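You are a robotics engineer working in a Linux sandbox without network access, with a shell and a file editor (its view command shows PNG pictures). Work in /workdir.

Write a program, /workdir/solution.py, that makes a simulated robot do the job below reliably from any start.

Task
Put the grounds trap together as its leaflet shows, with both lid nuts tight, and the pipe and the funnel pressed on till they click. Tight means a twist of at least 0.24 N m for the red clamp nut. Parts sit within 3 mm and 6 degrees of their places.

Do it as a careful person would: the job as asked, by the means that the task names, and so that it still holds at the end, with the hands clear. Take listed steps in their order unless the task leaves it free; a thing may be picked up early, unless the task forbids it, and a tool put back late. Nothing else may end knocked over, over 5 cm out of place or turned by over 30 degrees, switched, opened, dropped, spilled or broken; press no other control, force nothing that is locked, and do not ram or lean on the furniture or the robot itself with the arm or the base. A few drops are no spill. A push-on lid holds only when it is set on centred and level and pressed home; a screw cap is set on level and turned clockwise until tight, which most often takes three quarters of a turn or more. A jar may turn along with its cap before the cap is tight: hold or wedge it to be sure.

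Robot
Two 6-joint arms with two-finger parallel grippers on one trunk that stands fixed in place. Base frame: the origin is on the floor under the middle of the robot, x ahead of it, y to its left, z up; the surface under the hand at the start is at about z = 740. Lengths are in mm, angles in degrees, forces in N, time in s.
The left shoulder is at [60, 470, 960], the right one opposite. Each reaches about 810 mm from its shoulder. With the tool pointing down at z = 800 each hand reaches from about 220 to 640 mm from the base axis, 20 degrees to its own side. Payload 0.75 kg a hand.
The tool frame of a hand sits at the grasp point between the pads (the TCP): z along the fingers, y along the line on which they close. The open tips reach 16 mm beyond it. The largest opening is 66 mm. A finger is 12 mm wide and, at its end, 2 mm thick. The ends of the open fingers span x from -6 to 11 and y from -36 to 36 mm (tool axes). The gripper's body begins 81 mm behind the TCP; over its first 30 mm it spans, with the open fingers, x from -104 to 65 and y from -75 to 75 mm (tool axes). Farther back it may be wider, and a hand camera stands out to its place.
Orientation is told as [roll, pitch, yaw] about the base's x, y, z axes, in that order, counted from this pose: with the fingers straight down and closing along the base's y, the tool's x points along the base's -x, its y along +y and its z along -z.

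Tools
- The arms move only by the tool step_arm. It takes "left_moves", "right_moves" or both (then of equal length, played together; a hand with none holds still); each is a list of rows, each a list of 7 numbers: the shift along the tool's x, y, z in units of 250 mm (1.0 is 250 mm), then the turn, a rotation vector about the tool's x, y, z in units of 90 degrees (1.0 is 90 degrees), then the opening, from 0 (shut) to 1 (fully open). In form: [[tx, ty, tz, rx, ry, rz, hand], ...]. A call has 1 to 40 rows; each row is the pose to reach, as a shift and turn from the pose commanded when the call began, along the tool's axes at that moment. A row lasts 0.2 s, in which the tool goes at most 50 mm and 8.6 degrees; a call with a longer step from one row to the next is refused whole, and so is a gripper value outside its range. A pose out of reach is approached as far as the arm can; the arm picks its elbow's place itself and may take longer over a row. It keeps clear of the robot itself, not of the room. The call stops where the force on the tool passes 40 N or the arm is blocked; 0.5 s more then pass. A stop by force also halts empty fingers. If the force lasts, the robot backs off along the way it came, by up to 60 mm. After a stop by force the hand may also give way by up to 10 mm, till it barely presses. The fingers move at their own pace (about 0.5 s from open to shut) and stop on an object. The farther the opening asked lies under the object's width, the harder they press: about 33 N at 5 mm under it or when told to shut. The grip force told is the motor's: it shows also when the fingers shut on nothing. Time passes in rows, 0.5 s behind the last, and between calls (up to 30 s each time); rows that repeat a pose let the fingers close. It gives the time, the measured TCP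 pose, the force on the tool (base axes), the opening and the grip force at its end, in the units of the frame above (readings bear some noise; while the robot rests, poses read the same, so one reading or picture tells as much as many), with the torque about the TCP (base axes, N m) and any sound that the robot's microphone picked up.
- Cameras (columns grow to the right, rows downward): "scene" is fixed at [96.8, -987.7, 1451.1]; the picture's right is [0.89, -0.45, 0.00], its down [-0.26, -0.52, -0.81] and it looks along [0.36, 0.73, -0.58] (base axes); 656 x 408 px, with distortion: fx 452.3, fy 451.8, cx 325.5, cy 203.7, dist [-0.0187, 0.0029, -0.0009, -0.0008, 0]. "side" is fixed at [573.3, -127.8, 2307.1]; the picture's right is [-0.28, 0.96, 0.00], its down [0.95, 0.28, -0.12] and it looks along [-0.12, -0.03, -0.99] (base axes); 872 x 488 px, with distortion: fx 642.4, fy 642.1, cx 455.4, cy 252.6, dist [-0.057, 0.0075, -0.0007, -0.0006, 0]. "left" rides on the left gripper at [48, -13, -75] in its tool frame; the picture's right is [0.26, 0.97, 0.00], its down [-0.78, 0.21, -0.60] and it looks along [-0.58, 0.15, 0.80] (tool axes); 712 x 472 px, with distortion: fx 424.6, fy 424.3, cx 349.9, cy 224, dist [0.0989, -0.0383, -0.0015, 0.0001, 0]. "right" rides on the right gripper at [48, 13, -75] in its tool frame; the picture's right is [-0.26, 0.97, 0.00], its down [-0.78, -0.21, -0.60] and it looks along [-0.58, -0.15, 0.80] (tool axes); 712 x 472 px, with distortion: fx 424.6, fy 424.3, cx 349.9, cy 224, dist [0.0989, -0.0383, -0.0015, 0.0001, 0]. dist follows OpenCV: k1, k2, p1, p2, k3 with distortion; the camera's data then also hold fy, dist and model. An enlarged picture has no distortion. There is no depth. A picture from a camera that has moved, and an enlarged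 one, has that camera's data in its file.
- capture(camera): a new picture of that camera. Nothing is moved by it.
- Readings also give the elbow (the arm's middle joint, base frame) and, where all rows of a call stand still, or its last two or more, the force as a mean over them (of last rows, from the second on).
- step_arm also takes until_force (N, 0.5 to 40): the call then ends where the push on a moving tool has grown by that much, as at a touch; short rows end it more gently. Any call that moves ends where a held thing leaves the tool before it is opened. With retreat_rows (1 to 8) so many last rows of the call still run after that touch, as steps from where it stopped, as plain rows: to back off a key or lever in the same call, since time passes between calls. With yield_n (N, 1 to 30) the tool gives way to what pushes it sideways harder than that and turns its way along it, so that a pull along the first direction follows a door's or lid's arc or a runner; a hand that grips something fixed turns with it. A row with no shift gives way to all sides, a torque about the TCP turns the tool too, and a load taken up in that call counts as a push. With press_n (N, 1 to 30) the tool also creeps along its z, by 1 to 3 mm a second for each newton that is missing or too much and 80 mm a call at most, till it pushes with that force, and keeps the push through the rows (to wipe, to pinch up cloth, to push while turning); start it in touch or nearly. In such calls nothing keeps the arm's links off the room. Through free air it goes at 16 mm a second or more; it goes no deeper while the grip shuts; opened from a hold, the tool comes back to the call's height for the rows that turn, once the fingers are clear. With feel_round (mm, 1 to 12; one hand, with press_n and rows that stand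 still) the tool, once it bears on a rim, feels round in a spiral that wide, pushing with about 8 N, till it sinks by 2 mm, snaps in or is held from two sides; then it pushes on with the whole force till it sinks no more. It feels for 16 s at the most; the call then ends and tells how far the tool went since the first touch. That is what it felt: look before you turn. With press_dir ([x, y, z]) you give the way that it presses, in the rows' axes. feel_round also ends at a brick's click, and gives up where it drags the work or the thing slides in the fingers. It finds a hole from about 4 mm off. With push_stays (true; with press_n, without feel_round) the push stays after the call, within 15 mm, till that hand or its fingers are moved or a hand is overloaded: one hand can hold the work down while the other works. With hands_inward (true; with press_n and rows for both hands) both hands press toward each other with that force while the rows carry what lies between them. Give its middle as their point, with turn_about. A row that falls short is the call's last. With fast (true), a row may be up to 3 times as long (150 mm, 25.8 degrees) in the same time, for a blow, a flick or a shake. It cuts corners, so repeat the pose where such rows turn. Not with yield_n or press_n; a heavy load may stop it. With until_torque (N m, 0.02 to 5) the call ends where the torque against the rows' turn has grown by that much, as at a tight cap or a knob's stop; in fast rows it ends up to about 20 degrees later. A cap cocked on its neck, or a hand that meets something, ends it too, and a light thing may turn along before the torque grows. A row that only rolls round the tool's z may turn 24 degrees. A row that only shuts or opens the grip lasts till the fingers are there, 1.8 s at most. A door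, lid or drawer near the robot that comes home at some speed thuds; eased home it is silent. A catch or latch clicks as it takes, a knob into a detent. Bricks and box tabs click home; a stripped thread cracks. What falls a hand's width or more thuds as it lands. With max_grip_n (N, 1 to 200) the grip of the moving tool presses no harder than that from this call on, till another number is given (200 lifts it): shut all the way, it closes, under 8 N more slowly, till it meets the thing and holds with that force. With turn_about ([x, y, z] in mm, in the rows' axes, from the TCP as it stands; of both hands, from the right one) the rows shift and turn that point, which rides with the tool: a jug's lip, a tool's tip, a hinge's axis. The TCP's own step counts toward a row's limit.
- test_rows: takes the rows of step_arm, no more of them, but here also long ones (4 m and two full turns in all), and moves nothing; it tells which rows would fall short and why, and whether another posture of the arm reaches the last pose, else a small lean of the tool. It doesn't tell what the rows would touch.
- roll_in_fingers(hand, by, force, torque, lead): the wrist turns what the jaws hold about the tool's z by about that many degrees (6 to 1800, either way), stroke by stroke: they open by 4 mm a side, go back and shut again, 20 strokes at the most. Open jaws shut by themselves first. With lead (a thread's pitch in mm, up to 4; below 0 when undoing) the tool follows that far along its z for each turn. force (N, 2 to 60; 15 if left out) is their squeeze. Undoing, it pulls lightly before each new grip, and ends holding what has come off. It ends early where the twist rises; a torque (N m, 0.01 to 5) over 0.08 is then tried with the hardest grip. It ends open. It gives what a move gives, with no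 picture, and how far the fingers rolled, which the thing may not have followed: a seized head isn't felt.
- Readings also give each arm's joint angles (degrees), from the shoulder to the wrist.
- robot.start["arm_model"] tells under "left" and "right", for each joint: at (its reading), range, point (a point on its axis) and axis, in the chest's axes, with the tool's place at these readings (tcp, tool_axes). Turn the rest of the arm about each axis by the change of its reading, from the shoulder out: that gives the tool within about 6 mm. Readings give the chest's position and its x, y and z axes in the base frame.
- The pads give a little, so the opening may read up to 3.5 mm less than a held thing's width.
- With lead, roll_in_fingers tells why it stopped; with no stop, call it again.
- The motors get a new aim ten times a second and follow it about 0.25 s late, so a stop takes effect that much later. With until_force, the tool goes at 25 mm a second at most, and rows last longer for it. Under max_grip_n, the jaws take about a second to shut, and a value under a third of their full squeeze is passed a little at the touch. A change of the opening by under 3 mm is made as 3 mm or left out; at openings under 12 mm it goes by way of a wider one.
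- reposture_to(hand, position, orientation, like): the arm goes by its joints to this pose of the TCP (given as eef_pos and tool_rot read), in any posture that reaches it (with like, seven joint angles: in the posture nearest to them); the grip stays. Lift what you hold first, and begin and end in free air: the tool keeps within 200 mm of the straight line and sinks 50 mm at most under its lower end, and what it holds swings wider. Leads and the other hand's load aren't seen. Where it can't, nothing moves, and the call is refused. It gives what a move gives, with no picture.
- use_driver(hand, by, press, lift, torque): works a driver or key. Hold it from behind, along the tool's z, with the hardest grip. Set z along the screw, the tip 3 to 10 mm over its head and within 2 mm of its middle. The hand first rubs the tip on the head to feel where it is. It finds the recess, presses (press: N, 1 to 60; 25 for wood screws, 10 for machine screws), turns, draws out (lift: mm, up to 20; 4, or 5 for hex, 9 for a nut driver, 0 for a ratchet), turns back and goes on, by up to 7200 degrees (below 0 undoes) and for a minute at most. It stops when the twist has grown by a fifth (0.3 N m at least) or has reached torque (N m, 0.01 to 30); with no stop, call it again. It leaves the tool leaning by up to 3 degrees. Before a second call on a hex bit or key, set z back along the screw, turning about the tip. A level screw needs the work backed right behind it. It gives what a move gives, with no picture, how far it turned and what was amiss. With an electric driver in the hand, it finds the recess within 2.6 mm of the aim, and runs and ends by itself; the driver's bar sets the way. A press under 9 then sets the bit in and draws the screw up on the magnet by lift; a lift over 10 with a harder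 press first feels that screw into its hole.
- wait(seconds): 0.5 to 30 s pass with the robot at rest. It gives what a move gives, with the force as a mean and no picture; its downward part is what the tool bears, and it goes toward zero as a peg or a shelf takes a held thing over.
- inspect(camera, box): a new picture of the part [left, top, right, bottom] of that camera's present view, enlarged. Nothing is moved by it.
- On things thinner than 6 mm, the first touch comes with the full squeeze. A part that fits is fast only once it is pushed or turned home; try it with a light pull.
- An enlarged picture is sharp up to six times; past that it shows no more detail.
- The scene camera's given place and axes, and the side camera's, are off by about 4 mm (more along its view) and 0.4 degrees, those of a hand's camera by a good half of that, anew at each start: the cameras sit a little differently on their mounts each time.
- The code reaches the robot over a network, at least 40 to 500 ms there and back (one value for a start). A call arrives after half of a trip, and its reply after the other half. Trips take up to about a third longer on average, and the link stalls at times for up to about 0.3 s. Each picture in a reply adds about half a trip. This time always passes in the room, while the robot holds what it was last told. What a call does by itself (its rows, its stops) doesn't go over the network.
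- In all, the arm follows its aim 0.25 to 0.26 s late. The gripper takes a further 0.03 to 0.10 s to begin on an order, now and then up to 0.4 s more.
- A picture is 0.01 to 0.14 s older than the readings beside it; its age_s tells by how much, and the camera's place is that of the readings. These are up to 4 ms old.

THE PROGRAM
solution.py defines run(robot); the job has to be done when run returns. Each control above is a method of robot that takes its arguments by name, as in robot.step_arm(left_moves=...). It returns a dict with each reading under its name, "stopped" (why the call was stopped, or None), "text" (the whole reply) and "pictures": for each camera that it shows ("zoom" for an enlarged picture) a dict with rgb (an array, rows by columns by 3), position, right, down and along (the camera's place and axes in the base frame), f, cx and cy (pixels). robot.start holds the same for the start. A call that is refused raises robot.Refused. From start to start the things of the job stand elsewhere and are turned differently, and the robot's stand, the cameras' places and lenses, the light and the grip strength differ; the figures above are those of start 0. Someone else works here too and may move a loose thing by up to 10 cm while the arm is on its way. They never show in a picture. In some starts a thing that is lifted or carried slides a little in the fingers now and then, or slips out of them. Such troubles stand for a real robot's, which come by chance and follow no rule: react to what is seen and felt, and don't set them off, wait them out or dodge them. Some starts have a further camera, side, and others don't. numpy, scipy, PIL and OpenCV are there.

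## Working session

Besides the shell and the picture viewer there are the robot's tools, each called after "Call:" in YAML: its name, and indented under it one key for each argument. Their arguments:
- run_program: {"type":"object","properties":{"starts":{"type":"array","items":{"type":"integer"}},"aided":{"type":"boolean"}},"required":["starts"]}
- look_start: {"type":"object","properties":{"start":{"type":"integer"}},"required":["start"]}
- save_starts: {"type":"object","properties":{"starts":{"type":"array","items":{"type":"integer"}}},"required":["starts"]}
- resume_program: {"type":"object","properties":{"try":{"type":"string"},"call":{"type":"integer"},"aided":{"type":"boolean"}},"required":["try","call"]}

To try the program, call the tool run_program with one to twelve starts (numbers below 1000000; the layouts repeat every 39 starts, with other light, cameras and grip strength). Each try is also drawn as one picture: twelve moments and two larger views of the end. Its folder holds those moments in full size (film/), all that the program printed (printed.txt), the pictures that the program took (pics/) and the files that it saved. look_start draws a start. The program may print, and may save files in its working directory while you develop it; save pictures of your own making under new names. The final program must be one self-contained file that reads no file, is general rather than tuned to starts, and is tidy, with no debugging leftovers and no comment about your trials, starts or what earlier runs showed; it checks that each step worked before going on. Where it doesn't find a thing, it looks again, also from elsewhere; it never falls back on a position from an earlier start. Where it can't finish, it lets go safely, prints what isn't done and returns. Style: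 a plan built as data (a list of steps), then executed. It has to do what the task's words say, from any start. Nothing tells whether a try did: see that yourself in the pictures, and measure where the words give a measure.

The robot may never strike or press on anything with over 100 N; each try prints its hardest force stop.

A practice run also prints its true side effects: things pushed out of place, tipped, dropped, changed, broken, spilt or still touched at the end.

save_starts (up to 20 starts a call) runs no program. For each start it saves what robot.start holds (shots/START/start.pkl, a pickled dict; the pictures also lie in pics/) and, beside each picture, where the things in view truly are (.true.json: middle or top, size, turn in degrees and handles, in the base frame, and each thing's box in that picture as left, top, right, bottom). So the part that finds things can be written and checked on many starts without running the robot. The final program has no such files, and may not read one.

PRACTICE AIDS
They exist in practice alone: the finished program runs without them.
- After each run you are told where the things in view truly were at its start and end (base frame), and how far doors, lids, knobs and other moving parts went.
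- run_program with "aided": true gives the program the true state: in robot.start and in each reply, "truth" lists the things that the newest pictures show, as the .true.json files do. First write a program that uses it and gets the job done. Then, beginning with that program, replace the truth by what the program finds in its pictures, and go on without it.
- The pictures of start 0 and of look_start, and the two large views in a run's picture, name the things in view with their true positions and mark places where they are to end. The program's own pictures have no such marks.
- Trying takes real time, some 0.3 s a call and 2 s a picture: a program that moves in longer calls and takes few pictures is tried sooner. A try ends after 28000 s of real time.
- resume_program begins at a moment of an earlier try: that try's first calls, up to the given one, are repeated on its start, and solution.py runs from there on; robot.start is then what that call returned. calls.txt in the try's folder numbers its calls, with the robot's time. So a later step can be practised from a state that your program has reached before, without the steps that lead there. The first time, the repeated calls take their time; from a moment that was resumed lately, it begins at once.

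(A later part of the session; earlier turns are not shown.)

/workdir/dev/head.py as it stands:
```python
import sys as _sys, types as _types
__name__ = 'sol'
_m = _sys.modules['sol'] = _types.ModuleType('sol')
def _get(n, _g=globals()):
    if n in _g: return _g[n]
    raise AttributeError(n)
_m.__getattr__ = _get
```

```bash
            part.rest(part.locate()[0], 0)
            raise Missing(part, 'slipped out of the fingers')
''')
open(p,'w').write(s)
E
cat > src/m_steps.py <<'E'


# ----------------------------------------------------------------------------------------------
# The steps of the job
# ----------------------------------------------------------------------------------------------

SLIP = [1.5, 0.1, 1.5, 0.2, 2.0, 0.2]


def find_tank(cell):
    for arm in cell.arms.values():
        cell.park(arm)
    search(cell, [cell.tank], doubt=30)


def calibrate(cell):
    """Learn each arm's errors by viewing the tank from postures that differ as much as they can."""
    tank = cell.tank
    for arm in cell.arms.values():
        cell.park(arm.other)
        options = cell.vantages(arm, tank.centre(), (300, 370), (45, 60, 75))
        options = [q for q in options if abs(q[3]) < 60 and arm.tool(q)[2, 3] > TABLE + 200]
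        visited, views = [arm.parked], 0
        while views < 3:
            if len(visited) > 7 or not options:
                raise Missing(tank)
            visited.append(max(options, key=lambda q: min(norm((q - at) * (2, 2, 2, 1, 1, 0.5)) for at in visited)))
            cell.travel(arm, visited[-1])
            views += tank in cell.look([arm.name], [tank])


def find_parts(cell):
    search(cell, [part for part in cell.parts.values() if not part.known])


def approach(cell, arm):
    """Carry the part in a hand over its seat; gives the tool's pose for any height of the part above it."""
    part = arm.held
    ways = [seat @ turn for seat in part.seats for turn in part.turns]
    poses = np.array([cell.seat(part, way) for way in ways]) @ inv(part.value)
    way = ways[tool_costs(cell, arm, part.opening, poses, part.entry + 15, cell.solids()).argmin()]

    def at(height):
        return shifted(cell.seat(part, way), Z * height) @ inv(part.value)
    cell.travel(arm, arm.joints_for(at(max(part.entry, RIM - part.seats[0][2, 3]) + 22))[0])
    return at


def line_up(cell, arm, at, anew):
    """Bring the part in a hand just over its seat, watched by both hands' cameras."""
    part, bases = arm.held, [cell.tank] + [cell.lid] * cell.lid.fitted
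    arm.move(at(part.entry + 12), step=12)
    cell.watch(arm.other, [part, bases[-1]], [arm.joints_for(at(0))[0]], anew)
    cell.beliefs.loosen(part, SLIP)
    feet = [(0, 0, 0)] if len(part.turns) > 2 else corners_of(part.low, part.high)[::2]
    for tries in range(6):
        part.refresh()
        before, seated = at(part.entry + 4), at(0) @ part.value
        around = np.vstack([part.corners(), part.corners(seated)])
        found = cell.look([arm.name, arm.other.name], bases + [part], np.vstack([around - 20, around + 20]))
        if part not in found:
            cell.beliefs.loosen(part, 2 * np.array(SLIP))
        if not found & set(bases):
            cell.beliefs.loosen(cell.tank, [4, 4, 0, 0, 0, 1])
        if part not in found or not found & set(bases):
            cell.watch(arm.other, [part, bases[-1]], [arm.joints_for(at(0))[0]], anew=True)
            continue
        points = apply(part.value, feet)
        arm.move(at(part.entry + 4), tolerance=0.6, points=points)
        change = np.abs(apply(before, points) - apply(at(part.entry + 4), points)).max()
        dbg('lined up', 'change %.1f' % change, 'miss', np.r_[gap(at(part.entry + 4), arm.tool())], 'doubt', cell.beliefs.doubt(part, bases[-1], part.T[:3, 3]).round(2).tolist())
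        if tries and change < 1:
            return
    raise Trouble(f'the {part.name} could not be seen over its seat')


def height_over(arm, at):
    return gap(at(0), arm.tool())[0][2]


def lower(arm, at):
    """Lower the part in a hand till it bears on something; gives its height above its seat."""
    entry = arm.held.entry
    for height, step in ((entry - 16, 1.5), (7, 5)) if entry > 30 else ():
        if arm.feel(at(height), step, 10) or height_over(arm, at) > height + 4:
            return height_over(arm, at)
    if arm.held.name == 'basket':
        arm.move(at(5), tolerance=0.6)
    arm.feel(at(-4), 1.3, 8)
    return height_over(arm, at)


def seat_part(cell, part, slack):
    """Bring a part down to within slack mm of its seat; gives the arm that still holds it, and its poses."""
    arm = holder_of(cell, part) or fetch(cell, part)
    checkpoint(cell, 'holding ' + part.name)
    at = approach(cell, arm)
    for tries in range(5):
        line_up(cell, arm, at, tries > 0)
        height = lower(arm, at)
        dbg('lowered', part.name, np.r_[gap(at(0), arm.tool())], 'F', arm.force, tru(cell, part))
        if height < slack:
            return arm, at
        arm.ease()
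        arm.follow(arm.path_to(shifted(arm.tool(), Z * (part.entry + 12 - height)), 5), free=False)
        arm.resync()
    raise Trouble(f'the {part.name} does not go into its place')


def set_in(cell, part):
    """Set a part into its place, where its own weight holds it."""
    arm, _ = seat_part(cell, part, 3.5)
    release(cell, arm, cell.tank)
    draw_back(arm)
    arm.grip(OPEN)
    found = cell.look([arm.name, arm.other.name], [cell.tank, part])
    dbg('set in', part in found, np.r_[gap(cell.seat(part, part.seats[0]), part.T)], tru(cell, part))
    part.fitted = True


def press_with_tips(arm, part):
    """Set both fingertips into the mouth of a part and push it down."""
    draw_back(arm, 45)
    arm.grip(part.width - 17)
    part.refresh()
    above = arm.tool()
    mouth = part.centre() + Z * part.middle[2]
    goal = pose(mouth, above[:3, :3]) @ pose((-9, 0, -15))
    arm.move(shifted(goal, Z * 5), tolerance=1)
    arm.feel(shifted(goal, -Z * 16), 1.5, 7)
    dbg('tips', np.r_[gap(goal, arm.tool())], arm.force, arm.opening)
    snapped = arm.push(32, 12)
    dbg('pushed', snapped, np.r_[gap(goal, arm.tool())], arm.force, arm.opening)
    arm.grip(part.width - 24)
    return snapped


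def press_on(cell, part):
    """Press a part onto its spigot till it snaps; the pipe is turned end for end if it doesn't."""
    arm, at = seat_part(cell, part, 6)
    snapped = arm.push(22, 10)
    dbg('pushed in grip', snapped, np.r_[gap(at(0), arm.tool())], tru(cell, part))
    seated = at(0) @ part.value
    release(cell, arm, cell.tank)
    part.put(inv(cell.tank.T) @ seated, [0.7] * 6, cell.tank, part.middle)
    snapped = snapped or press_with_tips(arm, part)
    draw_back(arm)
    if not snapped:
        if part.name == 'standpipe':
            part.seats = [pose((SPIGOT_X, 0, SPIGOT_FOOT)) @ part.stands[int(seated[2, 2] > 0)]]
        raise Trouble(f'the {part.name} did not click')
    part.fitted = True


def screw_on(cell, part):
    arm, at = seat_part(cell, part, part.entry + 2)
    checkpoint(cell, 'nut on stud')
    for _ in range(6):
        arm.call(cell.robot.roll_in_fingers, hand=arm.name, by=720, force=15, torque=0.35, lead=1.5)
        dbg('rolled', np.r_[gap(at(0), arm.tool())], arm.opening, txt(arm), tru(cell, part))
    raise SystemExit


PLAN = [
    ('find the tank', find_tank, None),
    ('calibrate the arms', calibrate, None),
    ('find the parts', find_parts, None),
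    ('bring the tank within reach', bring_tank, None),
    ('press the standpipe on', press_on, 'standpipe'),
    ('slide the white baffle in', set_in, 'white baffle'),
    ('slide the orange baffle in', set_in, 'orange baffle'),
    ('set the basket in', set_in, 'basket'),
    ('put the lid on', set_in, 'lid'),
    ('tighten the first nut', screw_on, 'first nut'),
    ('tighten the second nut', screw_on, 'second nut'),
    ('press the funnel on', press_on, 'funnel'),
]


def recover(cell, trouble):
    """Get the hands free after a trouble, and find again what has gone missing."""
    for arm in cell.arms.values():
        arm.resync()
    if isinstance(trouble, Missing):
        search(cell, [trouble.part], trouble.part.centre() * (1, 1, 0) + Z * TABLE)


def carry_out(cell, step, part):
    """Do one step, trying again after troubles; tells whether it got done."""
    trouble = None
    for _ in range(6):
        try:
            if trouble:
                recover(cell, trouble)
            step(cell, *[cell.parts[part]] if part else [])
            return True
        except Trouble as problem:
            trouble = problem
            print(problem)
            dbg('TROUBLE', problem)
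    return False


def run(robot):
    cell = Cell(robot)
    for index, (_, step, part) in enumerate(PLAN):
        if not carry_out(cell, step, part):
            print('Not done:', '; '.join(title for title, _, _ in PLAN[index:]))
            break
E
```

```text
(no output)
```

```bash
cd /workdir; ls; wc -l src/*.py dev/*.py; cat dev/mk.sh
```

```text
dev
old
pics
runs
shots
solution.py
src
start0
v
    91 src/a_geom.py
   115 src/b_shape.py
   142 src/c_parts.py
   207 src/d_vision.py
   220 src/e_belief.py
    71 src/f_kin.py
   305 src/g_arm.py
   313 src/h_cell.py
   151 src/i_find.py
   182 src/j_hand.py
   139 src/k_tank.py
   209 src/m_steps.py
     7 dev/head.py
   128 dev/hook.py
     9 dev/lg.py
    33 dev/lib.py
    11 dev/lk.py
    36 dev/resid.py
    14 dev/sheet.py
    19 dev/t_cal.py
    15 dev/truth.py
  2417 total
#!/bin/bash
# usage: mk.sh            -> final solution.py
#        mk.sh extra.py.. -> dev build with hooks
cd /workdir
if [ $# -eq 0 ]; then cat src/*.py > solution.py; else cat dev/head.py src/*.py dev/hook.py "$@" > solution.py; fi
python3 -c "import ast;ast.parse(open('solution.py').read())"
```

```bash
cd /workdir; cat src/a_geom.py src/b_shape.py src/c_parts.py
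```

```text
import itertools
from functools import partial

import cv2
import numpy as np
from scipy.linalg import block_diag
from scipy.spatial import ConvexHull
from scipy.spatial.transform import Rotation

# ----------------------------------------------------------------------------------------------
# Poses: 4 x 4 matrices, lengths in mm, angles in degrees
# ----------------------------------------------------------------------------------------------

X, Y, Z = np.eye(3)
DOWN = np.diag([-1.0, 1.0, -1.0])


def norm(v):
    return float(np.linalg.norm(v))


def unit(v):
    return v / np.maximum(np.linalg.norm(v, axis=-1, keepdims=True), 1e-12)


def wrap(angle, period=360.0):
    return (angle + period / 2) % period - period / 2


def rot(vector):
    """Rotation matrix of a rotation vector in degrees."""
    return cv2.Rodrigues(np.radians(np.asarray(vector, float)))[0]


def rotvec(matrix):
    return Rotation.from_matrix(matrix[:3, :3]).as_rotvec(degrees=True)


def pose(position=(0, 0, 0), rotation=None):
    T = np.eye(4)
    T[:3, 3] = position
    if rotation is not None:
        T[:3, :3] = rotation
    return T


def flat(x, y, z, yaw):
    return pose((x, y, z), rot(Z * yaw))


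def yaw_of(T):
    return float(np.degrees(np.arctan2(T[1, 0], T[0, 0])))


def tilt_of(T):
    return float(np.degrees(np.arccos(np.clip(T[2, 2], -1, 1))))


def inv(T):
    return pose(-T[:3, :3].T @ T[:3, 3], T[:3, :3].T)


def apply(T, points):
    return np.asarray(points, float) @ T[:3, :3].T + T[:3, 3]


def shifted(T, shift):
    return pose(T[:3, 3] + shift, T[:3, :3])


def turned(T, vector, pivot=None):
    """T turned by a rotation vector (base axes) about a point, by default its own origin."""
    pivot = T[:3, 3] if pivot is None else np.asarray(pivot, float)
    R = rot(vector)
    return pose(pivot + R @ (T[:3, 3] - pivot), R @ T[:3, :3])


def gap(A, B):
    """Shift and rotation vector (base axes) that take pose A to pose B."""
    return B[:3, 3] - A[:3, 3], rotvec(B[:3, :3] @ A[:3, :3].T)


def between(A, B, share):
    shift, turn = gap(A, B)
    return shifted(turned(A, turn * share), shift * share)


def swing(a, b):
    """Shortest rotation vector that takes direction a to direction b."""
    axis = np.cross(a, b)
    return unit(axis) * np.degrees(np.arctan2(norm(axis), np.dot(a, b)))


# ----------------------------------------------------------------------------------------------
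# Shapes: the edges that a part shows and the solids that hide them
# ----------------------------------------------------------------------------------------------

class Shape:
    """Edges and solids of a part in its own frame; round features stand along its z.

    An edge may have an inward direction: crossing it that way, the picture should change by tone
    (lighter, redder, yellower).
    """

    def __init__(self, tone=(0, 0, 0)):
        self.tone = np.array(tone, float)
        self.marks = np.zeros((0, 10))
        self.boxes, self.cones, self.outlines = [], [], []

    @staticmethod
    def _line(a, b, count, inward):
        shares = (np.arange(count)[:, None] + 1.0) / (count + 1)
        rest = np.r_[unit(b - a), inward, norm(b - a) / max(count, 1)]
        return np.c_[a + shares * (b - a), np.tile(rest, (count, 1))]

    def line(self, a, b, count, inward=(0, 0, 0)):
        self.marks = np.vstack([self.marks, self._line(np.array(a, float), np.array(b, float), count, inward)])

    def path(self, corners, counts, side=0):
        """Edges from corner to corner; inward is toward (side 1) or away from (-1) their middle."""
        corners = np.array(corners, float)
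        middle = (corners.min(0) + corners.max(0)) / 2
        for a, b, count in zip(corners, corners[1:], counts):
            self.line(a, b, count, side * unit(middle - (a + b) / 2))

    def rectangle(self, x0, x1, y0, y1, z, nx, ny, side=0):
        self.path([(x0, y0, z), (x1, y0, z), (x1, y1, z), (x0, y1, z), (x0, y0, z)], [nx, ny, nx, ny], side)

    def ring(self, x, y, z, radius, count, side=0):
        angles = np.arange(count) * 2 * np.pi / count
        out = np.stack([np.cos(angles), np.sin(angles), 0 * angles], 1)
        lengths = np.full(count, 2 * np.pi * radius / count)
        self.marks = np.vstack([self.marks, np.c_[(x, y, z) + radius * out, np.cross(Z, out), -side * out, lengths]])

    def box(self, xs, ys, zs):
        self.boxes.append(np.sort([xs, ys, zs], axis=1).T)

    def cone(self, x, y, z0, r0, z1, r1, count=0, side=0):
        """A surface of revolution; with a count, its outline is an edge too."""
        self.cones.append((x, y, z0, r0, z1, r1))
        if count:
            self.outlines.append((x, y, z0, r0, z1, r1, count, side))

    def edges(self, eye):
        """Rows of point, tangent, inward direction and length for all edges as seen from eye."""
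        marks = [self.marks]
        for x, y, z0, r0, z1, r1, count, side in self.outlines:
            reach = np.hypot(eye[0] - x, eye[1] - y)
            radius = r0 + (r1 - r0) * (eye[2] - z0) / (z1 - z0)
            for way in (-1, 1) if abs(radius) < reach else ():
                angle = np.arctan2(eye[1] - y, eye[0] - x) + way * np.arccos(radius / reach)
                out = np.array([np.cos(angle), np.sin(angle), 0])
                marks.append(self._line((x, y, z0) + r0 * out, (x, y, z1) + r1 * out, count, -side * out))
        return np.vstack(marks)

    def bounds(self):
        """Lowest and highest corner of the box around the solids."""
        cones = [[(x - r, y - r, z0), (x + r, y + r, z1)] for x, y, z0, r0, z1, r1 in self.cones for r in (r0, r1)]
        corners = np.reshape(self.boxes + cones, (-1, 3))
        return corners.min(0), corners.max(0)

    def distances(self, points):
        """How far points lie outside the solids (below 0: inside); round ones count as filled."""
        best = np.full(len(points), np.inf)
        outs = [np.maximum(low - points, points - high) for low, high in self.boxes]
        for x, y, z0, r0, z1, r1 in self.cones:
            radius = np.interp(points[:, 2], (z0, z1), (r0, r1))
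            outs.append(np.c_[np.hypot(points[:, 0] - x, points[:, 1] - y) - radius,
                              np.maximum(z0 - points[:, 2], points[:, 2] - z1)])
        for out in outs:
            best = np.minimum(best, np.linalg.norm(np.maximum(out, 0), axis=1) + np.minimum(out.max(1), 0))
        return best

    def may_hide(self, T, points, eye):
        """Whether the shape, at pose T, comes near any line from the points to eye."""
        low, high = self.bounds()
        middle = apply(T, (low + high) / 2) - eye
        rays = unit(points - eye)
        return bool((np.linalg.norm(middle - rays * (rays @ middle)[:, None], axis=1) < norm(high - low) / 2).any())

    def hides(self, points, eye, grow=-0.2):
        """Whether the solids, grown by so much, lie between each point and eye."""
        hidden = np.zeros(len(points), bool)
        span = np.linalg.norm(eye - points, axis=1)
        rays = (eye - points) / span[:, None]
        with np.errstate(divide='ignore', invalid='ignore'):
            for low, high in self.boxes:
                a, b = (low - grow - points) / rays, (high + grow - points) / rays
                enter, leave = np.minimum(a, b).max(1), np.maximum(a, b).min(1)
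                hidden |= (enter < leave) & (leave > 0) & (enter < span)
            for x, y, z0, r0, z1, r1 in self.cones:
                p = points - (x, y, z0)
                if z0 == z1:
                    t = -p[:, 2] / rays[:, 2]
                    radius = np.linalg.norm(p[:, :2] + t[:, None] * rays[:, :2], axis=1)
                    hidden |= (t > 0.6) & (t < span) & (radius > r0 - grow) & (radius < r1 + grow)
                    continue
                slope = (r1 - r0) / (z1 - z0)
                r, dr = r0 + grow + slope * p[:, 2], slope * rays[:, 2]
                a = (rays[:, :2] ** 2).sum(1) - dr * dr
                b = (p[:, :2] * rays[:, :2]).sum(1) - r * dr
                root = np.sqrt(b * b - a * ((p[:, :2] ** 2).sum(1) - r * r))
                for t in ((-b - root) / a, (-b + root) / a):
                    height = p[:, 2] + t * rays[:, 2]
                    hidden |= (t > 0.6) & (t < span) & (height > -grow) & (height < z1 - z0 + grow)
        return hidden


# ----------------------------------------------------------------------------------------------
# The kit: each part's origin is the middle of its underside; the tank's x points to its outlet
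# ----------------------------------------------------------------------------------------------

TABLE = 740.0
RIM, STUD_X, STUD_TOP, LID_TOP = 128.0, 156.0, 145.5, 132.0
SPIGOT_X, SPIGOT_FOOT, SPIGOT_TOP, INLET_X, INLET_TOP = 99.5, 44.0, 61.0, -85.0, 22.0
SLOT_X, RAIL_TOP, FLOOR = {'white baffle': -15.0, 'orange baffle': 50.0}, 120.0, 6.5
BASKET_X, LEDGE = -79.5, 39.5
RACK_FLOOR, RACK_PITCH = 12.0, 56.0


def tank_shape():
    shape = Shape((1, 0, 0))
    length, width, inner_length, inner_width = 140, 85, 137.6, 82.7
    shape.rectangle(-length, length, -width, width, RIM, 36, 22, 1)
    shape.rectangle(-inner_length, inner_length, -inner_width, inner_width, RIM, 36, 22, -1)
    shape.rectangle(-length, length, -width, width, 1, 20, 12)
    shape.rectangle(-inner_length, inner_length, -inner_width, inner_width, FLOOR, 14, 8)
    shape.path([(x, -width, z) for x, z in ((-62, 49), (62, 49), (62, 96), (-62, 96), (-62, 49))], [12, 6, 12, 6], -1)
    shape.box((-length, length), (-width, width), (0, FLOOR))
    for a in (-1, 1):
        shape.box((a * inner_length, a * length), (-width, width), (0, RIM))
        shape.box((-length, length), (a * inner_width, a * width), (0, RIM))
        shape.box((a * length, a * 171), (-15.4, 15.4), (118, RIM))
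        for z in (RIM, 118):
            lug = [(a * x, y, z) for x, y in ((length, -15.4), (171, -15.4), (171, 15.4), (length, 15.4))]
            shape.path(lug, [6, 6, 6], int(z == RIM))
        shape.cone(a * STUD_X, 0, RIM, 3.8, STUD_TOP - 1, 3.8, 4)
        shape.ring(a * STUD_X, 0, STUD_TOP, 3.1, 10, 1)
        for b in (-1, 1):
            shape.line((a * length, b * width, 0), (a * length, b * width, RIM), 12)
            for slot in SLOT_X.values():
                near, far, y = slot + b * 2.76, slot + b * 6.9, a * 74.6
                shape.box((near, far), (y, a * inner_width), (0, RAIL_TOP))
                top = [(near, a * inner_width), (near, y), (far, y), (far, a * inner_width)]
                shape.path([(*corner, RAIL_TOP) for corner in top], [3, 2, 3], 1)
                for x in (near, far):
                    shape.line((x, y, FLOOR), (x, y, RAIL_TOP), 10)
        shape.box((-inner_length, -24.3), (a * 70.3, a * inner_width), (LEDGE - 3, LEDGE))
        ledge = [(-inner_length, 70.3), (-24.3, 70.3), (-24.3, inner_width), (-inner_length, inner_width)]
        shape.path([(x, a * y, LEDGE) for x, y in ledge], [12, 2, 8])
    shape.ring(SPIGOT_X, 0, SPIGOT_TOP, 14.2, 16, 1)
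    shape.ring(SPIGOT_X, 0, SPIGOT_TOP, 11.8, 14, -1)
    shape.cone(SPIGOT_X, 0, SPIGOT_FOOT, 15, SPIGOT_TOP - 1, 14.6, 4)
    shape.box((78, inner_length), (-21, 21), (0, SPIGOT_FOOT))
    shape.box((length, 172), (-15, 15), (6, 36))
    return shape


def lid_shape():
    shape = Shape((-1, 0, 0))
    shape.box((-141, 141), (-86, 86), (0, 4))
    shape.box((-171, 171), (-18.5, 18.5), (0, 4))
    for a in (-1, 1):
        for z in (0.3, 3.7):
            shape.line((-139, a * 86, z), (139, a * 86, z), 30, -a * Y)
            shape.line((a * 171, -17, z), (a * 171, 17, z), 5, -a * X)
            for b in (-1, 1):
                shape.line((a * 141, b * 20, z), (a * 141, b * 84, z), 9, -a * X)
                shape.line((a * 143, b * 18.5, z), (a * 169, b * 18.5, z), 5, -b * Y)
        shape.ring(a * STUD_X, 0, 4, 4.8, 10)
        shape.box((a * 25, a * 35.5), (-6, 6), (0, 36))
        for x, y in itertools.product((25, 35.5), (-6, 6)):
            shape.line((a * x, y, 4), (a * x, y, 24), 3)
    shape.box((-36, 36), (-6, 6), (24, 36))
    shape.rectangle(-35.5, 35.5, -5.9, 5.9, 35.6, 12, 3)
    shape.rectangle(-25, 25, -5.9, 5.9, 24, 8, 1)
    shape.ring(INLET_X, 0, INLET_TOP, 11.6, 16)
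    shape.ring(INLET_X, 0, INLET_TOP, 8.7, 14, 1)
    shape.cone(INLET_X, 0, 4, 12.9, 17, 12.9, 3)
    shape.cone(INLET_X, 0, 17, 12.9, INLET_TOP, 11.6, 2)
    shape.rectangle(-120, -50, -65, -39, 4, 12, 6, -1)
    shape.rectangle(62.6, 126.6, -59, -45, 4, 12, 4, -1)
    return shape


def basket_shape():
    shape = Shape((0, -1, 0))
    shape.rectangle(-52, 52, -77, 77, 80, 14, 20, 1)
    shape.rectangle(-49, 49, -74, 74, 80, 14, 20)
    shape.rectangle(-52, 52, -77, 77, 0, 10, 14, 1)
    shape.box((-52, 52), (-77, 77), (0, 3))
    shape.box((-52, 52), (-6.1, 6.1), (63.4, 79))
    for a in (-1, 1):
        shape.box((a * 49, a * 52), (-77, 77), (0, 80))
        shape.box((-52, 52), (a * 74, a * 77), (0, 80))
        for b, z in ((-1, 63.4), (1, 79)):
            shape.line((a * 52, b * 77, 0), (a * 52, b * 77, 80), 8)
            shape.line((-49, a * 6.1, z), (49, a * 6.1, z), 12)
    return shape


def baffle_shape(slotted):
    shape = Shape((0, 0, 0) if slotted else (0, 1, 1))
    shape.box((-2, 2), (-81, 81), (0, 102))
    shape.box((-6, 6), (-30, 30), (102, 119))
    for a in (-1, 1):
        def on_face(x, *corners):
            return [(a * x, y, z) for y, z in corners]
        shape.path(on_face(2, (-30, 102), (-81, 102), (-81, 0), (81, 0), (81, 102), (30, 102)), [8, 16, 22 * slotted, 16, 8], 1)
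        shape.path(on_face(5.7, (-30, 102), (-30, 118.7), (30, 118.7), (30, 102)), [4, 9, 4], 1)
        shape.line((-5.5, a * 30, 118.7), (5.5, a * 30, 118.7), 2)
        if slotted:
            for middle, side in itertools.product(range(-60, 61, 12), (-2, 2)):
                shape.path(on_face(2, (middle + side, 22), (middle + side, 85)), [2])
        else:
            shape.path(on_face(2, (-81, 0), (-38.5, 0), (-38.5, 26), (38.5, 26), (38.5, 0), (81, 0)), [6, 4, 10, 4, 6])
    return shape


def pipe_shape():
    shape = Shape((1, 0, 0))
    for z in (0, 70):
        shape.ring(0, 0, z, 19.3, 28)
        shape.ring(0, 0, z, 16.4, 22, -1)
        shape.cone(0, 0, z, 16.4, z, 19.3)
    shape.cone(0, 0, 0, 19.5, 70, 19.5, 16)
    return shape


def funnel_shape():
    shape = Shape((0, -0.5, -1))
    shape.ring(0, 0, 50, 27.9, 32, 1)
    shape.ring(0, 0, 50, 25.3, 28)
    shape.ring(0, 0, 0, 16.6, 20, 1)
    shape.cone(0, 0, 0, 16.6, 20, 16.6, 5, 1)
    shape.cone(0, 0, 20, 16.6, 45, 27.9, 6, 1)
    shape.cone(0, 0, 45, 27.9, 50, 27.9, 2, 1)
    return shape


def nut_shape():
    shape = Shape((0, 1, 0))
    shape.ring(0, 0, 15.7, 16.2, 30, 1)
    shape.ring(0, 0, 0.3, 16.2, 30, 1)
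    shape.ring(0, 0, 16, 4.1, 16)
    shape.cone(0, 0, 0, 16.5, 16, 16.5, 4, 1)
    shape.cone(0, 0, 16, 4.1, 16, 16.5)
    return shape
```

```bash
cd /workdir; cat src/d_vision.py src/e_belief.py
```

```text
# ----------------------------------------------------------------------------------------------
# Pictures, and the edges in them
# ----------------------------------------------------------------------------------------------

def camera_pose(picture):
    u, _, vt = np.linalg.svd(np.column_stack([picture['right'], picture['down'], picture['along']]))
    return pose(picture['position'], u @ vt)


class Lens:
    """A camera's projection; T is where it stands."""

    def __init__(self, picture, T):
        self.T = T
        self.height, self.width = picture['rgb'].shape[:2]
        self.f = np.array([picture['f'], picture.get('fy', picture['f'])], float)
        self.middle = np.array([picture['cx'], picture['cy']], float)
        self.dist = np.asarray(picture.get('dist', np.zeros(5)), float)

    def eye(self):
        return self.T[:3, 3]

    def pixels(self, local):
        """Pixels of points given in the camera's axes; far outside the picture if not in front."""
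        xy = local[..., :2] / np.maximum(local[..., 2:], 1e-3)
        k1, k2, p1, p2, k3 = self.dist
        x, y = xy[..., 0], xy[..., 1]
        r = np.minimum(x * x + y * y, 1.6)
        bent = np.stack([x * k + 2 * p1 * x * y + p2 * (r + 2 * x * x),
                         y * k + 2 * p2 * x * y + p1 * (r + 2 * y * y)], -1)
        return np.clip(bent * self.f + self.middle, -2e4, 2e4)

    def project(self, points):
        return self.pixels(apply(inv(self.T), points))

    def rays(self, pixels):
        flat_pixels = ((np.asarray(pixels, float) - self.middle) / self.f).reshape(-1, 1, 2)
        xy = cv2.undistortPoints(flat_pixels, np.eye(3), self.dist).reshape(-1, 2)
        return unit(np.c_[xy, np.ones(len(xy))] @ self.T[:3, :3].T)

    def on_plane(self, pixels, z):
        rays = self.rays(pixels)
        return self.eye() + rays * ((z - self.eye()[2]) / rays[:, 2:])

    def inside(self, pixels, margin=3):
        return ((pixels >= margin) & (pixels < (self.width - margin, self.height - margin))).all(-1)

    def shows(self, pixels):
        return self.inside(pixels)


class View(Lens):
    """A picture; locate() gives its camera's present pose and how that depends on the beliefs."""

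    BINS = 8
    TONES = np.array([[1, 1, 1], [1.5, -1.5, 0], [0.9, 0.9, -1.8]], np.float32) / 3

    def __init__(self, picture, locate):
        super().__init__(picture, locate()[0])
        self.rgb, self.locate, self.stale = picture['rgb'], locate, False
        self.free = np.ones((self.height, self.width), np.uint8)
        logs = np.log(self.rgb.astype(np.float32) + 25)
        self.tones = cv2.GaussianBlur(cv2.transform(logs, self.TONES), (0, 0), 0.6)
        steps = np.linalg.norm(self.tones[::3, 2:] - self.tones[::3, :-2], axis=2)
        self.grain = max(float(np.median(np.append(steps[steps > 0], 0))) / 2, 0.002)
        self._slopes = {}

    def refresh(self):
        self.T, self.J = self.locate()

    def sample(self, layer, pixels):
        u, v = np.rint(pixels[..., 0]).astype(int), np.rint(pixels[..., 1]).astype(int)
        return layer[np.clip(v, 0, self.height - 1), np.clip(u, 0, self.width - 1)]

    def shows(self, pixels):
        """Whether pixels lie in the picture and not on the robot."""
        return self.inside(pixels) & (self.sample(self.free, pixels) > 0)

    def blank(self, points, margin):
        """Leave out the convex hull of points (base frame), with a margin in pixels."""
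        points = (points[:, None] + points[None]).reshape(-1, 3) / 2
        local = apply(inv(self.T), points)
        if (local[:, 2] > 2).sum() > 2:
            hull = cv2.convexHull(np.rint(self.pixels(local[local[:, 2] > 2])).astype(np.int32))
            cv2.fillConvexPoly(self.free, hull, 0)
            cv2.polylines(self.free, [hull], True, 0, int(2 * min(margin, 100)) + 1)

    def slopes(self, blur):
        """For each edge direction, a map of how clearly such an edge lies within blur pixels."""
        if blur not in self._slopes:
            gx, gy = (cv2.Sobel(self.tones, cv2.CV_32F, *order, scale=1 / 8) for order in ((1, 0), (0, 1)))
            xx, yy, xy = (gx * gx).sum(2), (gy * gy).sum(2), (gx * gy).sum(2)
            a, b = cv2.blur(xx - yy, (3, 3)), cv2.blur(2 * xy, (3, 3))
            power = np.hypot(a, b)
            clear = power / (power + (3 * self.grain + 0.006) ** 2) * cv2.erode(self.free, np.ones((5, 5), np.uint8))
            direction = np.arctan2(b, a)
            disc = cv2.getStructuringElement(cv2.MORPH_ELLIPSE, (2 * blur + 1,) * 2)
            maps = []
            for k in range(self.BINS):
                agree = np.maximum(np.cos(direction - np.float32(2 * np.pi * k / self.BINS)), 0)
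                near = cv2.dilate((clear * agree * agree * agree).astype(np.float32), disc)
                maps.append(cv2.GaussianBlur(near, (0, 0), 0.6 * blur))
            maps = np.array(maps)
            self._slopes[blur] = maps - 0.7 * maps.mean(0)
        return self._slopes[blur]

    def sweep(self, pixels, normals, weights, span, blur):
        """How well edges agree with the picture as they are shifted by up to span steps of blur pixels."""
        maps = self.slopes(blur)
        bins = np.rint(np.arctan2(normals[:, 1], normals[:, 0]) / np.pi * self.BINS).astype(int) % self.BINS
        score = np.zeros((2 * span + 1, 2 * span + 1), np.float32)
        corners = np.rint(pixels).astype(int) - span * blur
        firsts = np.maximum(-(corners // blur), 0)
        for k, (u, v), (i, j), weight in zip(bins, corners.tolist(), firsts.tolist(), weights / weights.sum()):
            window = maps[k, v + j * blur:max(v + 2 * span * blur + 1, 0):blur,
                          u + i * blur:max(u + 2 * span * blur + 1, 0):blur]
            score[j:j + window.shape[0], i:i + window.shape[1]] += np.float32(weight) * window
        return score

    def crossings(self, pixels, normals, tones, reach, keep=5):
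        """Offsets and clarity of the strongest edges on lines through pixels along normals.

        An edge counts less where the picture changes against the expected tone.
        """
        offsets = np.arange(-int(reach) - 2, int(reach) + 3, dtype=float)
        along = np.c_[-normals[:, 1], normals[:, 0]]
        profile = 0
        for side in (-1.5, 0, 1.5):
            at = ((pixels + side * along)[:, None] + offsets[:, None] * normals[:, None]).astype(np.float32)
            profile = profile + cv2.remap(self.tones, at, None, cv2.INTER_CUBIC, borderMode=cv2.BORDER_REPLICATE)
        change = (profile[:, 2:] - profile[:, :-2]) / 6
        slope = np.linalg.norm(change, axis=2)
        left, peak, right = slope[:, :-2], slope[:, 1:-1], slope[:, 2:]
        places = offsets[2:-2] + np.clip(0.5 * (right - left) / np.maximum(2 * peak - left - right, 1e-9), -1, 1)
        clarity = peak ** 2 / (peak ** 2 + (2.5 * self.grain + 0.004) ** 2)
        clarity *= (peak > left) & (peak >= right) & (peak > 1.5 * self.grain)
        clarity *= self.shows(pixels[:, None] + places[..., None] * normals[:, None])
        clarity *= np.where((change[:, 1:-1] * tones[:, None]).sum(2) < -0.25 * peak, 0.25, 1)
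        clarity *= 0.6 + 0.4 * peak / np.maximum(peak.max(1, keepdims=True), 1e-9)
        best = np.argsort(-clarity, axis=1)[:, :keep]
        return np.take_along_axis(places, best, 1), np.take_along_axis(clarity, best, 1)


class Trace:
    """The edges of one body that one view should show, with screens standing in the way."""

    def __init__(self, view, body, screens=()):
        self.view, self.body = view, body
        eye = apply(inv(body.T), view.eye())
        marks = body.shape.edges(eye)
        points, tangents, inward, lengths = marks[:, :3], marks[:, 3:6], marks[:, 6:9], marks[:, 9]
        world = apply(body.T, points)
        pixels = view.project(world)
        index = np.flatnonzero(view.shows(pixels))
        index = index[~body.shape.hides(points[index], eye)]
        for other in screens:
            if other is not body and other.shape.may_hide(other.T, world[index], view.eye()):
                back = inv(other.T)
                index = index[~other.shape.hides(apply(back, world[index]), apply(back, view.eye()), 0.1)]
        ahead = view.project(apply(body.T, points[index] + 0.1 * tangents[index])) - pixels[index]
        scale = view.f[0] / np.linalg.norm(points[index] - eye, axis=1)
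        stretch = np.linalg.norm(ahead, axis=1) / (0.1 * scale)
        good = stretch > 0.15
        index = index[good]
        self.points, self.pixels, self.scale = points[index], pixels[index], scale[good]
        self.normals = unit(np.c_[ahead[good, 1], -ahead[good, 0]])
        self.lengths = np.minimum(lengths[index], 8) * stretch[good]
        self.seen = float(self.lengths.sum())
        self.centre = world[index].mean(0) if len(index) else body.T[:3, 3]
        across = view.project(apply(body.T, self.points + 0.1 * inward[index])) - self.pixels
        self.tones = np.sign(((across * self.normals).sum(1)).round(6))[:, None] * body.shape.tone
        self.noise = np.hypot(0.55, 0.22 * self.scale)

    def flow(self):
        """How the pixels move as the body shifts and turns about centre (points x 2 x 6)."""
        world = apply(self.body.T, self.points)
        here = self.view.project(world)
        shifts = np.stack([self.view.project(world + 0.05 * axis) - here for axis in (X, Y, Z)], 2) / 0.05
        return np.concatenate([shifts, np.radians(np.cross((world - self.centre)[:, None], shifts))], 2)

    def search(self, reach):
        """Find the picture's edges within reach (mm) of where the shape's edges lie."""
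        self.reach = np.clip(reach * self.scale, 3, 60)
        self.offsets, self.clarity = self.view.crossings(self.pixels, self.normals, self.tones, self.reach.max())
        self.levers = np.einsum('ni,nij->nj', self.normals, self.flow())

    def odds(self, narrow):
        """Each point's ways (pixels) to the edges that were found, and the odds that they are its own."""
        moved = ((self.view.project(apply(self.body.T, self.points)) - self.pixels) * self.normals).sum(1)
        ways = self.offsets - moved[:, None]
        width = np.maximum(self.reach * narrow, self.noise)
        return ways, self.clarity * np.exp(-0.5 * (ways / width[:, None]) ** 2)

    def pull(self, narrow):
        """Normal equations for the body's shift and turn as the camera sees them."""
        ways, odds = self.odds(narrow)
        total = odds.sum(1)
        weights = total / (total + 0.15) * self.lengths / 12 / self.noise ** 2
        way = (odds * ways).sum(1) / (total + 1e-9)
        return self.levers.T @ (self.levers * weights[:, None]), self.levers.T @ (weights * way)

    def match(self):
        """The share of the edges that the picture shows where they should be."""
        return float(self.odds(0.25)[1].max(1) @ self.lengths / self.seen)


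# ----------------------------------------------------------------------------------------------
# Beliefs: one Kalman filter over the poses of parts and cameras and the arms' errors
# ----------------------------------------------------------------------------------------------

def twists(point, axes=np.eye(3)):
    """Twists about the base's origin of unit shifts along axes and unit turns about them at point."""
    J = np.zeros((6, 6))
    J[:3, :3] = J[3:, 3:] = axes
    J[:3, 3:] = np.radians(np.cross(point, axes.T)).T
    return J


class Numbers:
    """Some numbers among the beliefs."""

    def __init__(self, beliefs, spread):
        self.value, self.spread = np.zeros(len(spread)), np.array(spread, float)
        beliefs.add(self, spread)

    def nudge(self, step):
        self.value = self.value + step


class Body:
    """A pose among the beliefs: of a fixed camera or a part, which may be in an arm's hand.

    It counts as seen where a view shows at least so many mm of its edges, and enough of them match.
    """

    least, enough = 40.0, 0.4

    def __init__(self, beliefs, shape=None):
        self.beliefs, self.shape, self.holder, self.pivot = beliefs, shape, None, np.zeros(3)
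        self.value = self.T = np.eye(4)
        beliefs.add(self, np.zeros(6))

    def put(self, T, spread, holder=None, pivot=(0, 0, 0)):
        """Start afresh at pose T; spread is the doubt in its shifts and its turns about pivot.

        With a holder, T and spread are in the axes of that arm's tool.
        """
        self.value, self.holder, self.pivot = T, holder, np.array(pivot, float)
        self.beliefs.reset(self, spread)
        self.refresh()

    def nudge(self, step):
        self.value = shifted(turned(self.value, step[3:], apply(self.value, self.pivot)), step[:3])

    def locate(self):
        """The pose in the base frame, and its twist for a change in each of the beliefs."""
        parent, J = self.holder.locate() if self.holder else (np.eye(4), self.beliefs.no_twist())
        T = parent @ self.value
        J[:, self.slot] = twists(apply(T, self.pivot), parent[:3, :3])
        return T, J

    def refresh(self):
        self.T, self.J = self.locate()


class Beliefs:
    """All that is estimated, with its covariance P, and the ways to correct it by pictures."""

    def __init__(self):
        self.blocks, self.P, self.moved = [], np.zeros((0, 0)), np.zeros(0)
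        self.chance = np.random.default_rng(0)

    def add(self, block, spread):
        block.slot = slice(len(self.P), len(self.P) + len(spread))
        self.blocks.append(block)
        self.P, self.moved = np.pad(self.P, (0, len(spread))), np.pad(self.moved, (0, len(spread)))
        self.reset(block, spread)

    def no_twist(self):
        return np.zeros((6, len(self.P)))

    def reset(self, block, spread, keep=0.0):
        """Keep only a share of what ties a block to the others, and add to its doubt."""
        self.P = self.P.copy()
        self.P[block.slot] *= keep
        self.P[:, block.slot] *= keep
        self.P[block.slot, block.slot] += np.diag(np.square(spread))

    def loosen(self, block, spread):
        self.reset(block, spread, 1.0)

    def save(self):
        return self.P, self.moved, [block.value for block in self.blocks]

    def restore(self, saved):
        self.P, self.moved, values = saved
        for block, value in zip(self.blocks, values):
            block.value = value

    @staticmethod
    def relative(J, other, point):
        """Shift and turn, about point, of one thing against another for a change in each belief."""
        return twists(-point) @ (J - other)

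    def doubt(self, body, other, point):
        """Standard deviation of body's shift and turn against other, about point."""
        G = self.relative(body.locate()[1], other.locate()[1], point)
        return np.sqrt(np.maximum(np.diag(G @ self.P @ G.T), 0))

    def _step(self, pulls, origin):
        """One Gauss-Newton step on pulls, with P as the covariance about origin; gives the surprise."""
        rows, Hs, gs = [], [], []
        for trace, (H, g) in pulls:
            sight = trace.centre - trace.view.eye()
            floor = np.diag(np.repeat([0.7, 0.15] if trace.view.stale else [0.12, 0.04], 3) ** 2)
            floor[:3, :3] += np.outer(sight, sight) * 0.002 ** 2
            soften = np.linalg.inv(np.eye(6) + H @ floor)
            rows.append(self.relative(trace.body.J, trace.view.J, trace.centre))
            Hs.append(soften @ H)
            gs.append(soften @ g)
        G, H, done = np.vstack(rows), block_diag(*Hs), self.moved - origin
        PG = self.P @ G.T
        gain = np.linalg.inv(np.eye(len(H)) + H @ G @ PG)
        strain = gain @ (np.concatenate(gs) + H @ G @ done)
        step = PG @ strain - done
        self.moved = self.moved + step
        for block in self.blocks:
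            block.nudge(step[block.slot])
        for item in {item for trace, _ in pulls for item in (trace.view, trace.body)}:
            item.refresh()
        self._gained = PG, gain @ H
        return float(strain @ G @ PG @ strain)

    def _fit(self, pairs, screens, reaches, origin):
        """Lay the bodies' edges on those of the views; gives the last traces and the surprise."""
        traces, surprise = [], 0.0
        for reach in reaches:
            traces = [trace for trace in (Trace(view, body, screens) for view, body in pairs) if trace.seen > 15]
            if not traces:
                return [], 0.0
            for trace in traces:
                trace.search(reach)
            for narrow in (0.6, 0.5, 0.4, 0.33, 0.25, 0.25):
                surprise = self._step([(trace, trace.pull(narrow)) for trace in traces], origin)
        PG, weight = self._gained
        self.P = self.P - PG @ ((weight + weight.T) / 2) @ PG.T
        return traces, surprise

    def _guesses(self, trace, count):
        """Likely shifts and turns of a body in a view, and the reach (mm) that a fit from them needs."""
        G = self.relative(trace.body.J, trace.view.J, trace.centre)
        cover = G @ self.P @ G.T + 1e-6 * np.eye(6)
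        some = np.arange(0, len(trace.points), len(trace.points) // 160 + 1)
        flow, scale = trace.flow()[some], float(np.median(trace.scale))
        slide = flow.mean(0)
        wander = slide @ cover @ slide.T
        bend = np.sqrt(np.einsum('nij,jk,nik->n', flow - slide, cover, flow - slide).mean())
        far = np.sqrt(np.linalg.eigvalsh(wander)[-1])
        if max(far, bend) < max(0.7 * scale, 1.2):
            return [np.zeros(6)], 2.5
        blur = int(np.clip(max(far / 5, bend / 4, scale * 0.7), 1, 8))
        span = int(min(3.2 * far, 220) / blur) + 2
        shifts = np.stack(np.meshgrid(*[np.arange(-span, span + 1) * blur] * 2), -1)
        follow = cover @ slide.T @ np.linalg.inv(wander)
        unlikely = np.einsum('abi,ij,abj->ab', shifts, np.linalg.inv(wander + blur ** 2 * np.eye(2)), shifts)
        shapes = self.chance.multivariate_normal(np.zeros(6), cover, int(np.clip(8 * (bend / blur) ** 2, 1, 60)))
        shapes[0], found = 0, []
        for twist in shapes - shapes @ (follow @ slide).T:
            moved = shifted(turned(trace.body.T, twist[3:], trace.centre), twist[:3])
            pixels = trace.view.project(apply(moved, trace.points[some]))
            score = trace.view.sweep(pixels, trace.normals[some], trace.lengths[some], span, blur) - 0.006 * unlikely
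            for _ in range(count):
                v, u = np.unravel_index(score.argmax(), score.shape)
                found.append((score[v, u], pixels + shifts[v, u] - trace.pixels[some]))
                score[max(v - 2, 0):v + 3, max(u - 2, 0):u + 3] = -np.inf
        ways = []
        for _, way in sorted(found, key=lambda entry: -entry[0]):
            if len(ways) < count and all(np.abs(way - other).mean() > 1.5 * blur for other in ways):
                ways.append(way)
        A = flow.reshape(-1, 6)
        solver = np.linalg.solve(A.T @ A + len(A) * 0.1 * blur ** 2 * np.linalg.inv(cover), A.T)
        return [solver @ way.ravel() for way in ways], float(np.clip(2.5 * blur / scale, 3, 12))

    def lock(self, view, body, screens, count=3):
        """Look for a body in a view, about where it is believed to be; gives the match if found, else 0."""
        for item in (view, body, *screens):
            item.refresh()
        trace = Trace(view, body, screens)
        if trace.seen < body.least:
            return 0.0
        start = best = self.save()
        merit, match = -np.inf, 0.0
        guesses, reach = self._guesses(trace, count)
        for twist in guesses:
            firm = np.diag([1e2] * 6)
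            self._step([(trace, (firm, firm @ twist))], start[1])
            for screen in screens:
                screen.refresh()
            traces, surprise = self._fit([(view, body)], screens, sorted({reach, 2.5, 1.2}, reverse=True), start[1])
            if traces and traces[0].seen >= body.least and surprise < 45:
                share = traces[0].match()
                if share > body.enough and share - 0.004 * surprise > merit:
                    merit, match, best = share - 0.004 * surprise, share, self.save()
            self.restore(start)
            view.refresh()
            body.refresh()
        self.restore(best)
        for item in (view, body, *screens):
            item.refresh()
        return match

    def observe(self, views, bodies, screens):
        """Correct the beliefs by the views; gives the match of each view and body that agree."""
        P, origin = self.P, self.moved
        matches = {(view, body): self.lock(view, body, screens) for body in bodies
                   for view in sorted(views, key=lambda view: -Trace(view, body, screens).seen)}
        matches = {pair: match for pair, match in matches.items() if match}
        if len(matches) > 1:
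            locked, self.P = self.save(), P
            if not self._fit(list(matches), screens, (2, 1.2), origin)[0]:
                self.restore(locked)
        for item in (*views, *screens):
            item.refresh()
        return matches
```

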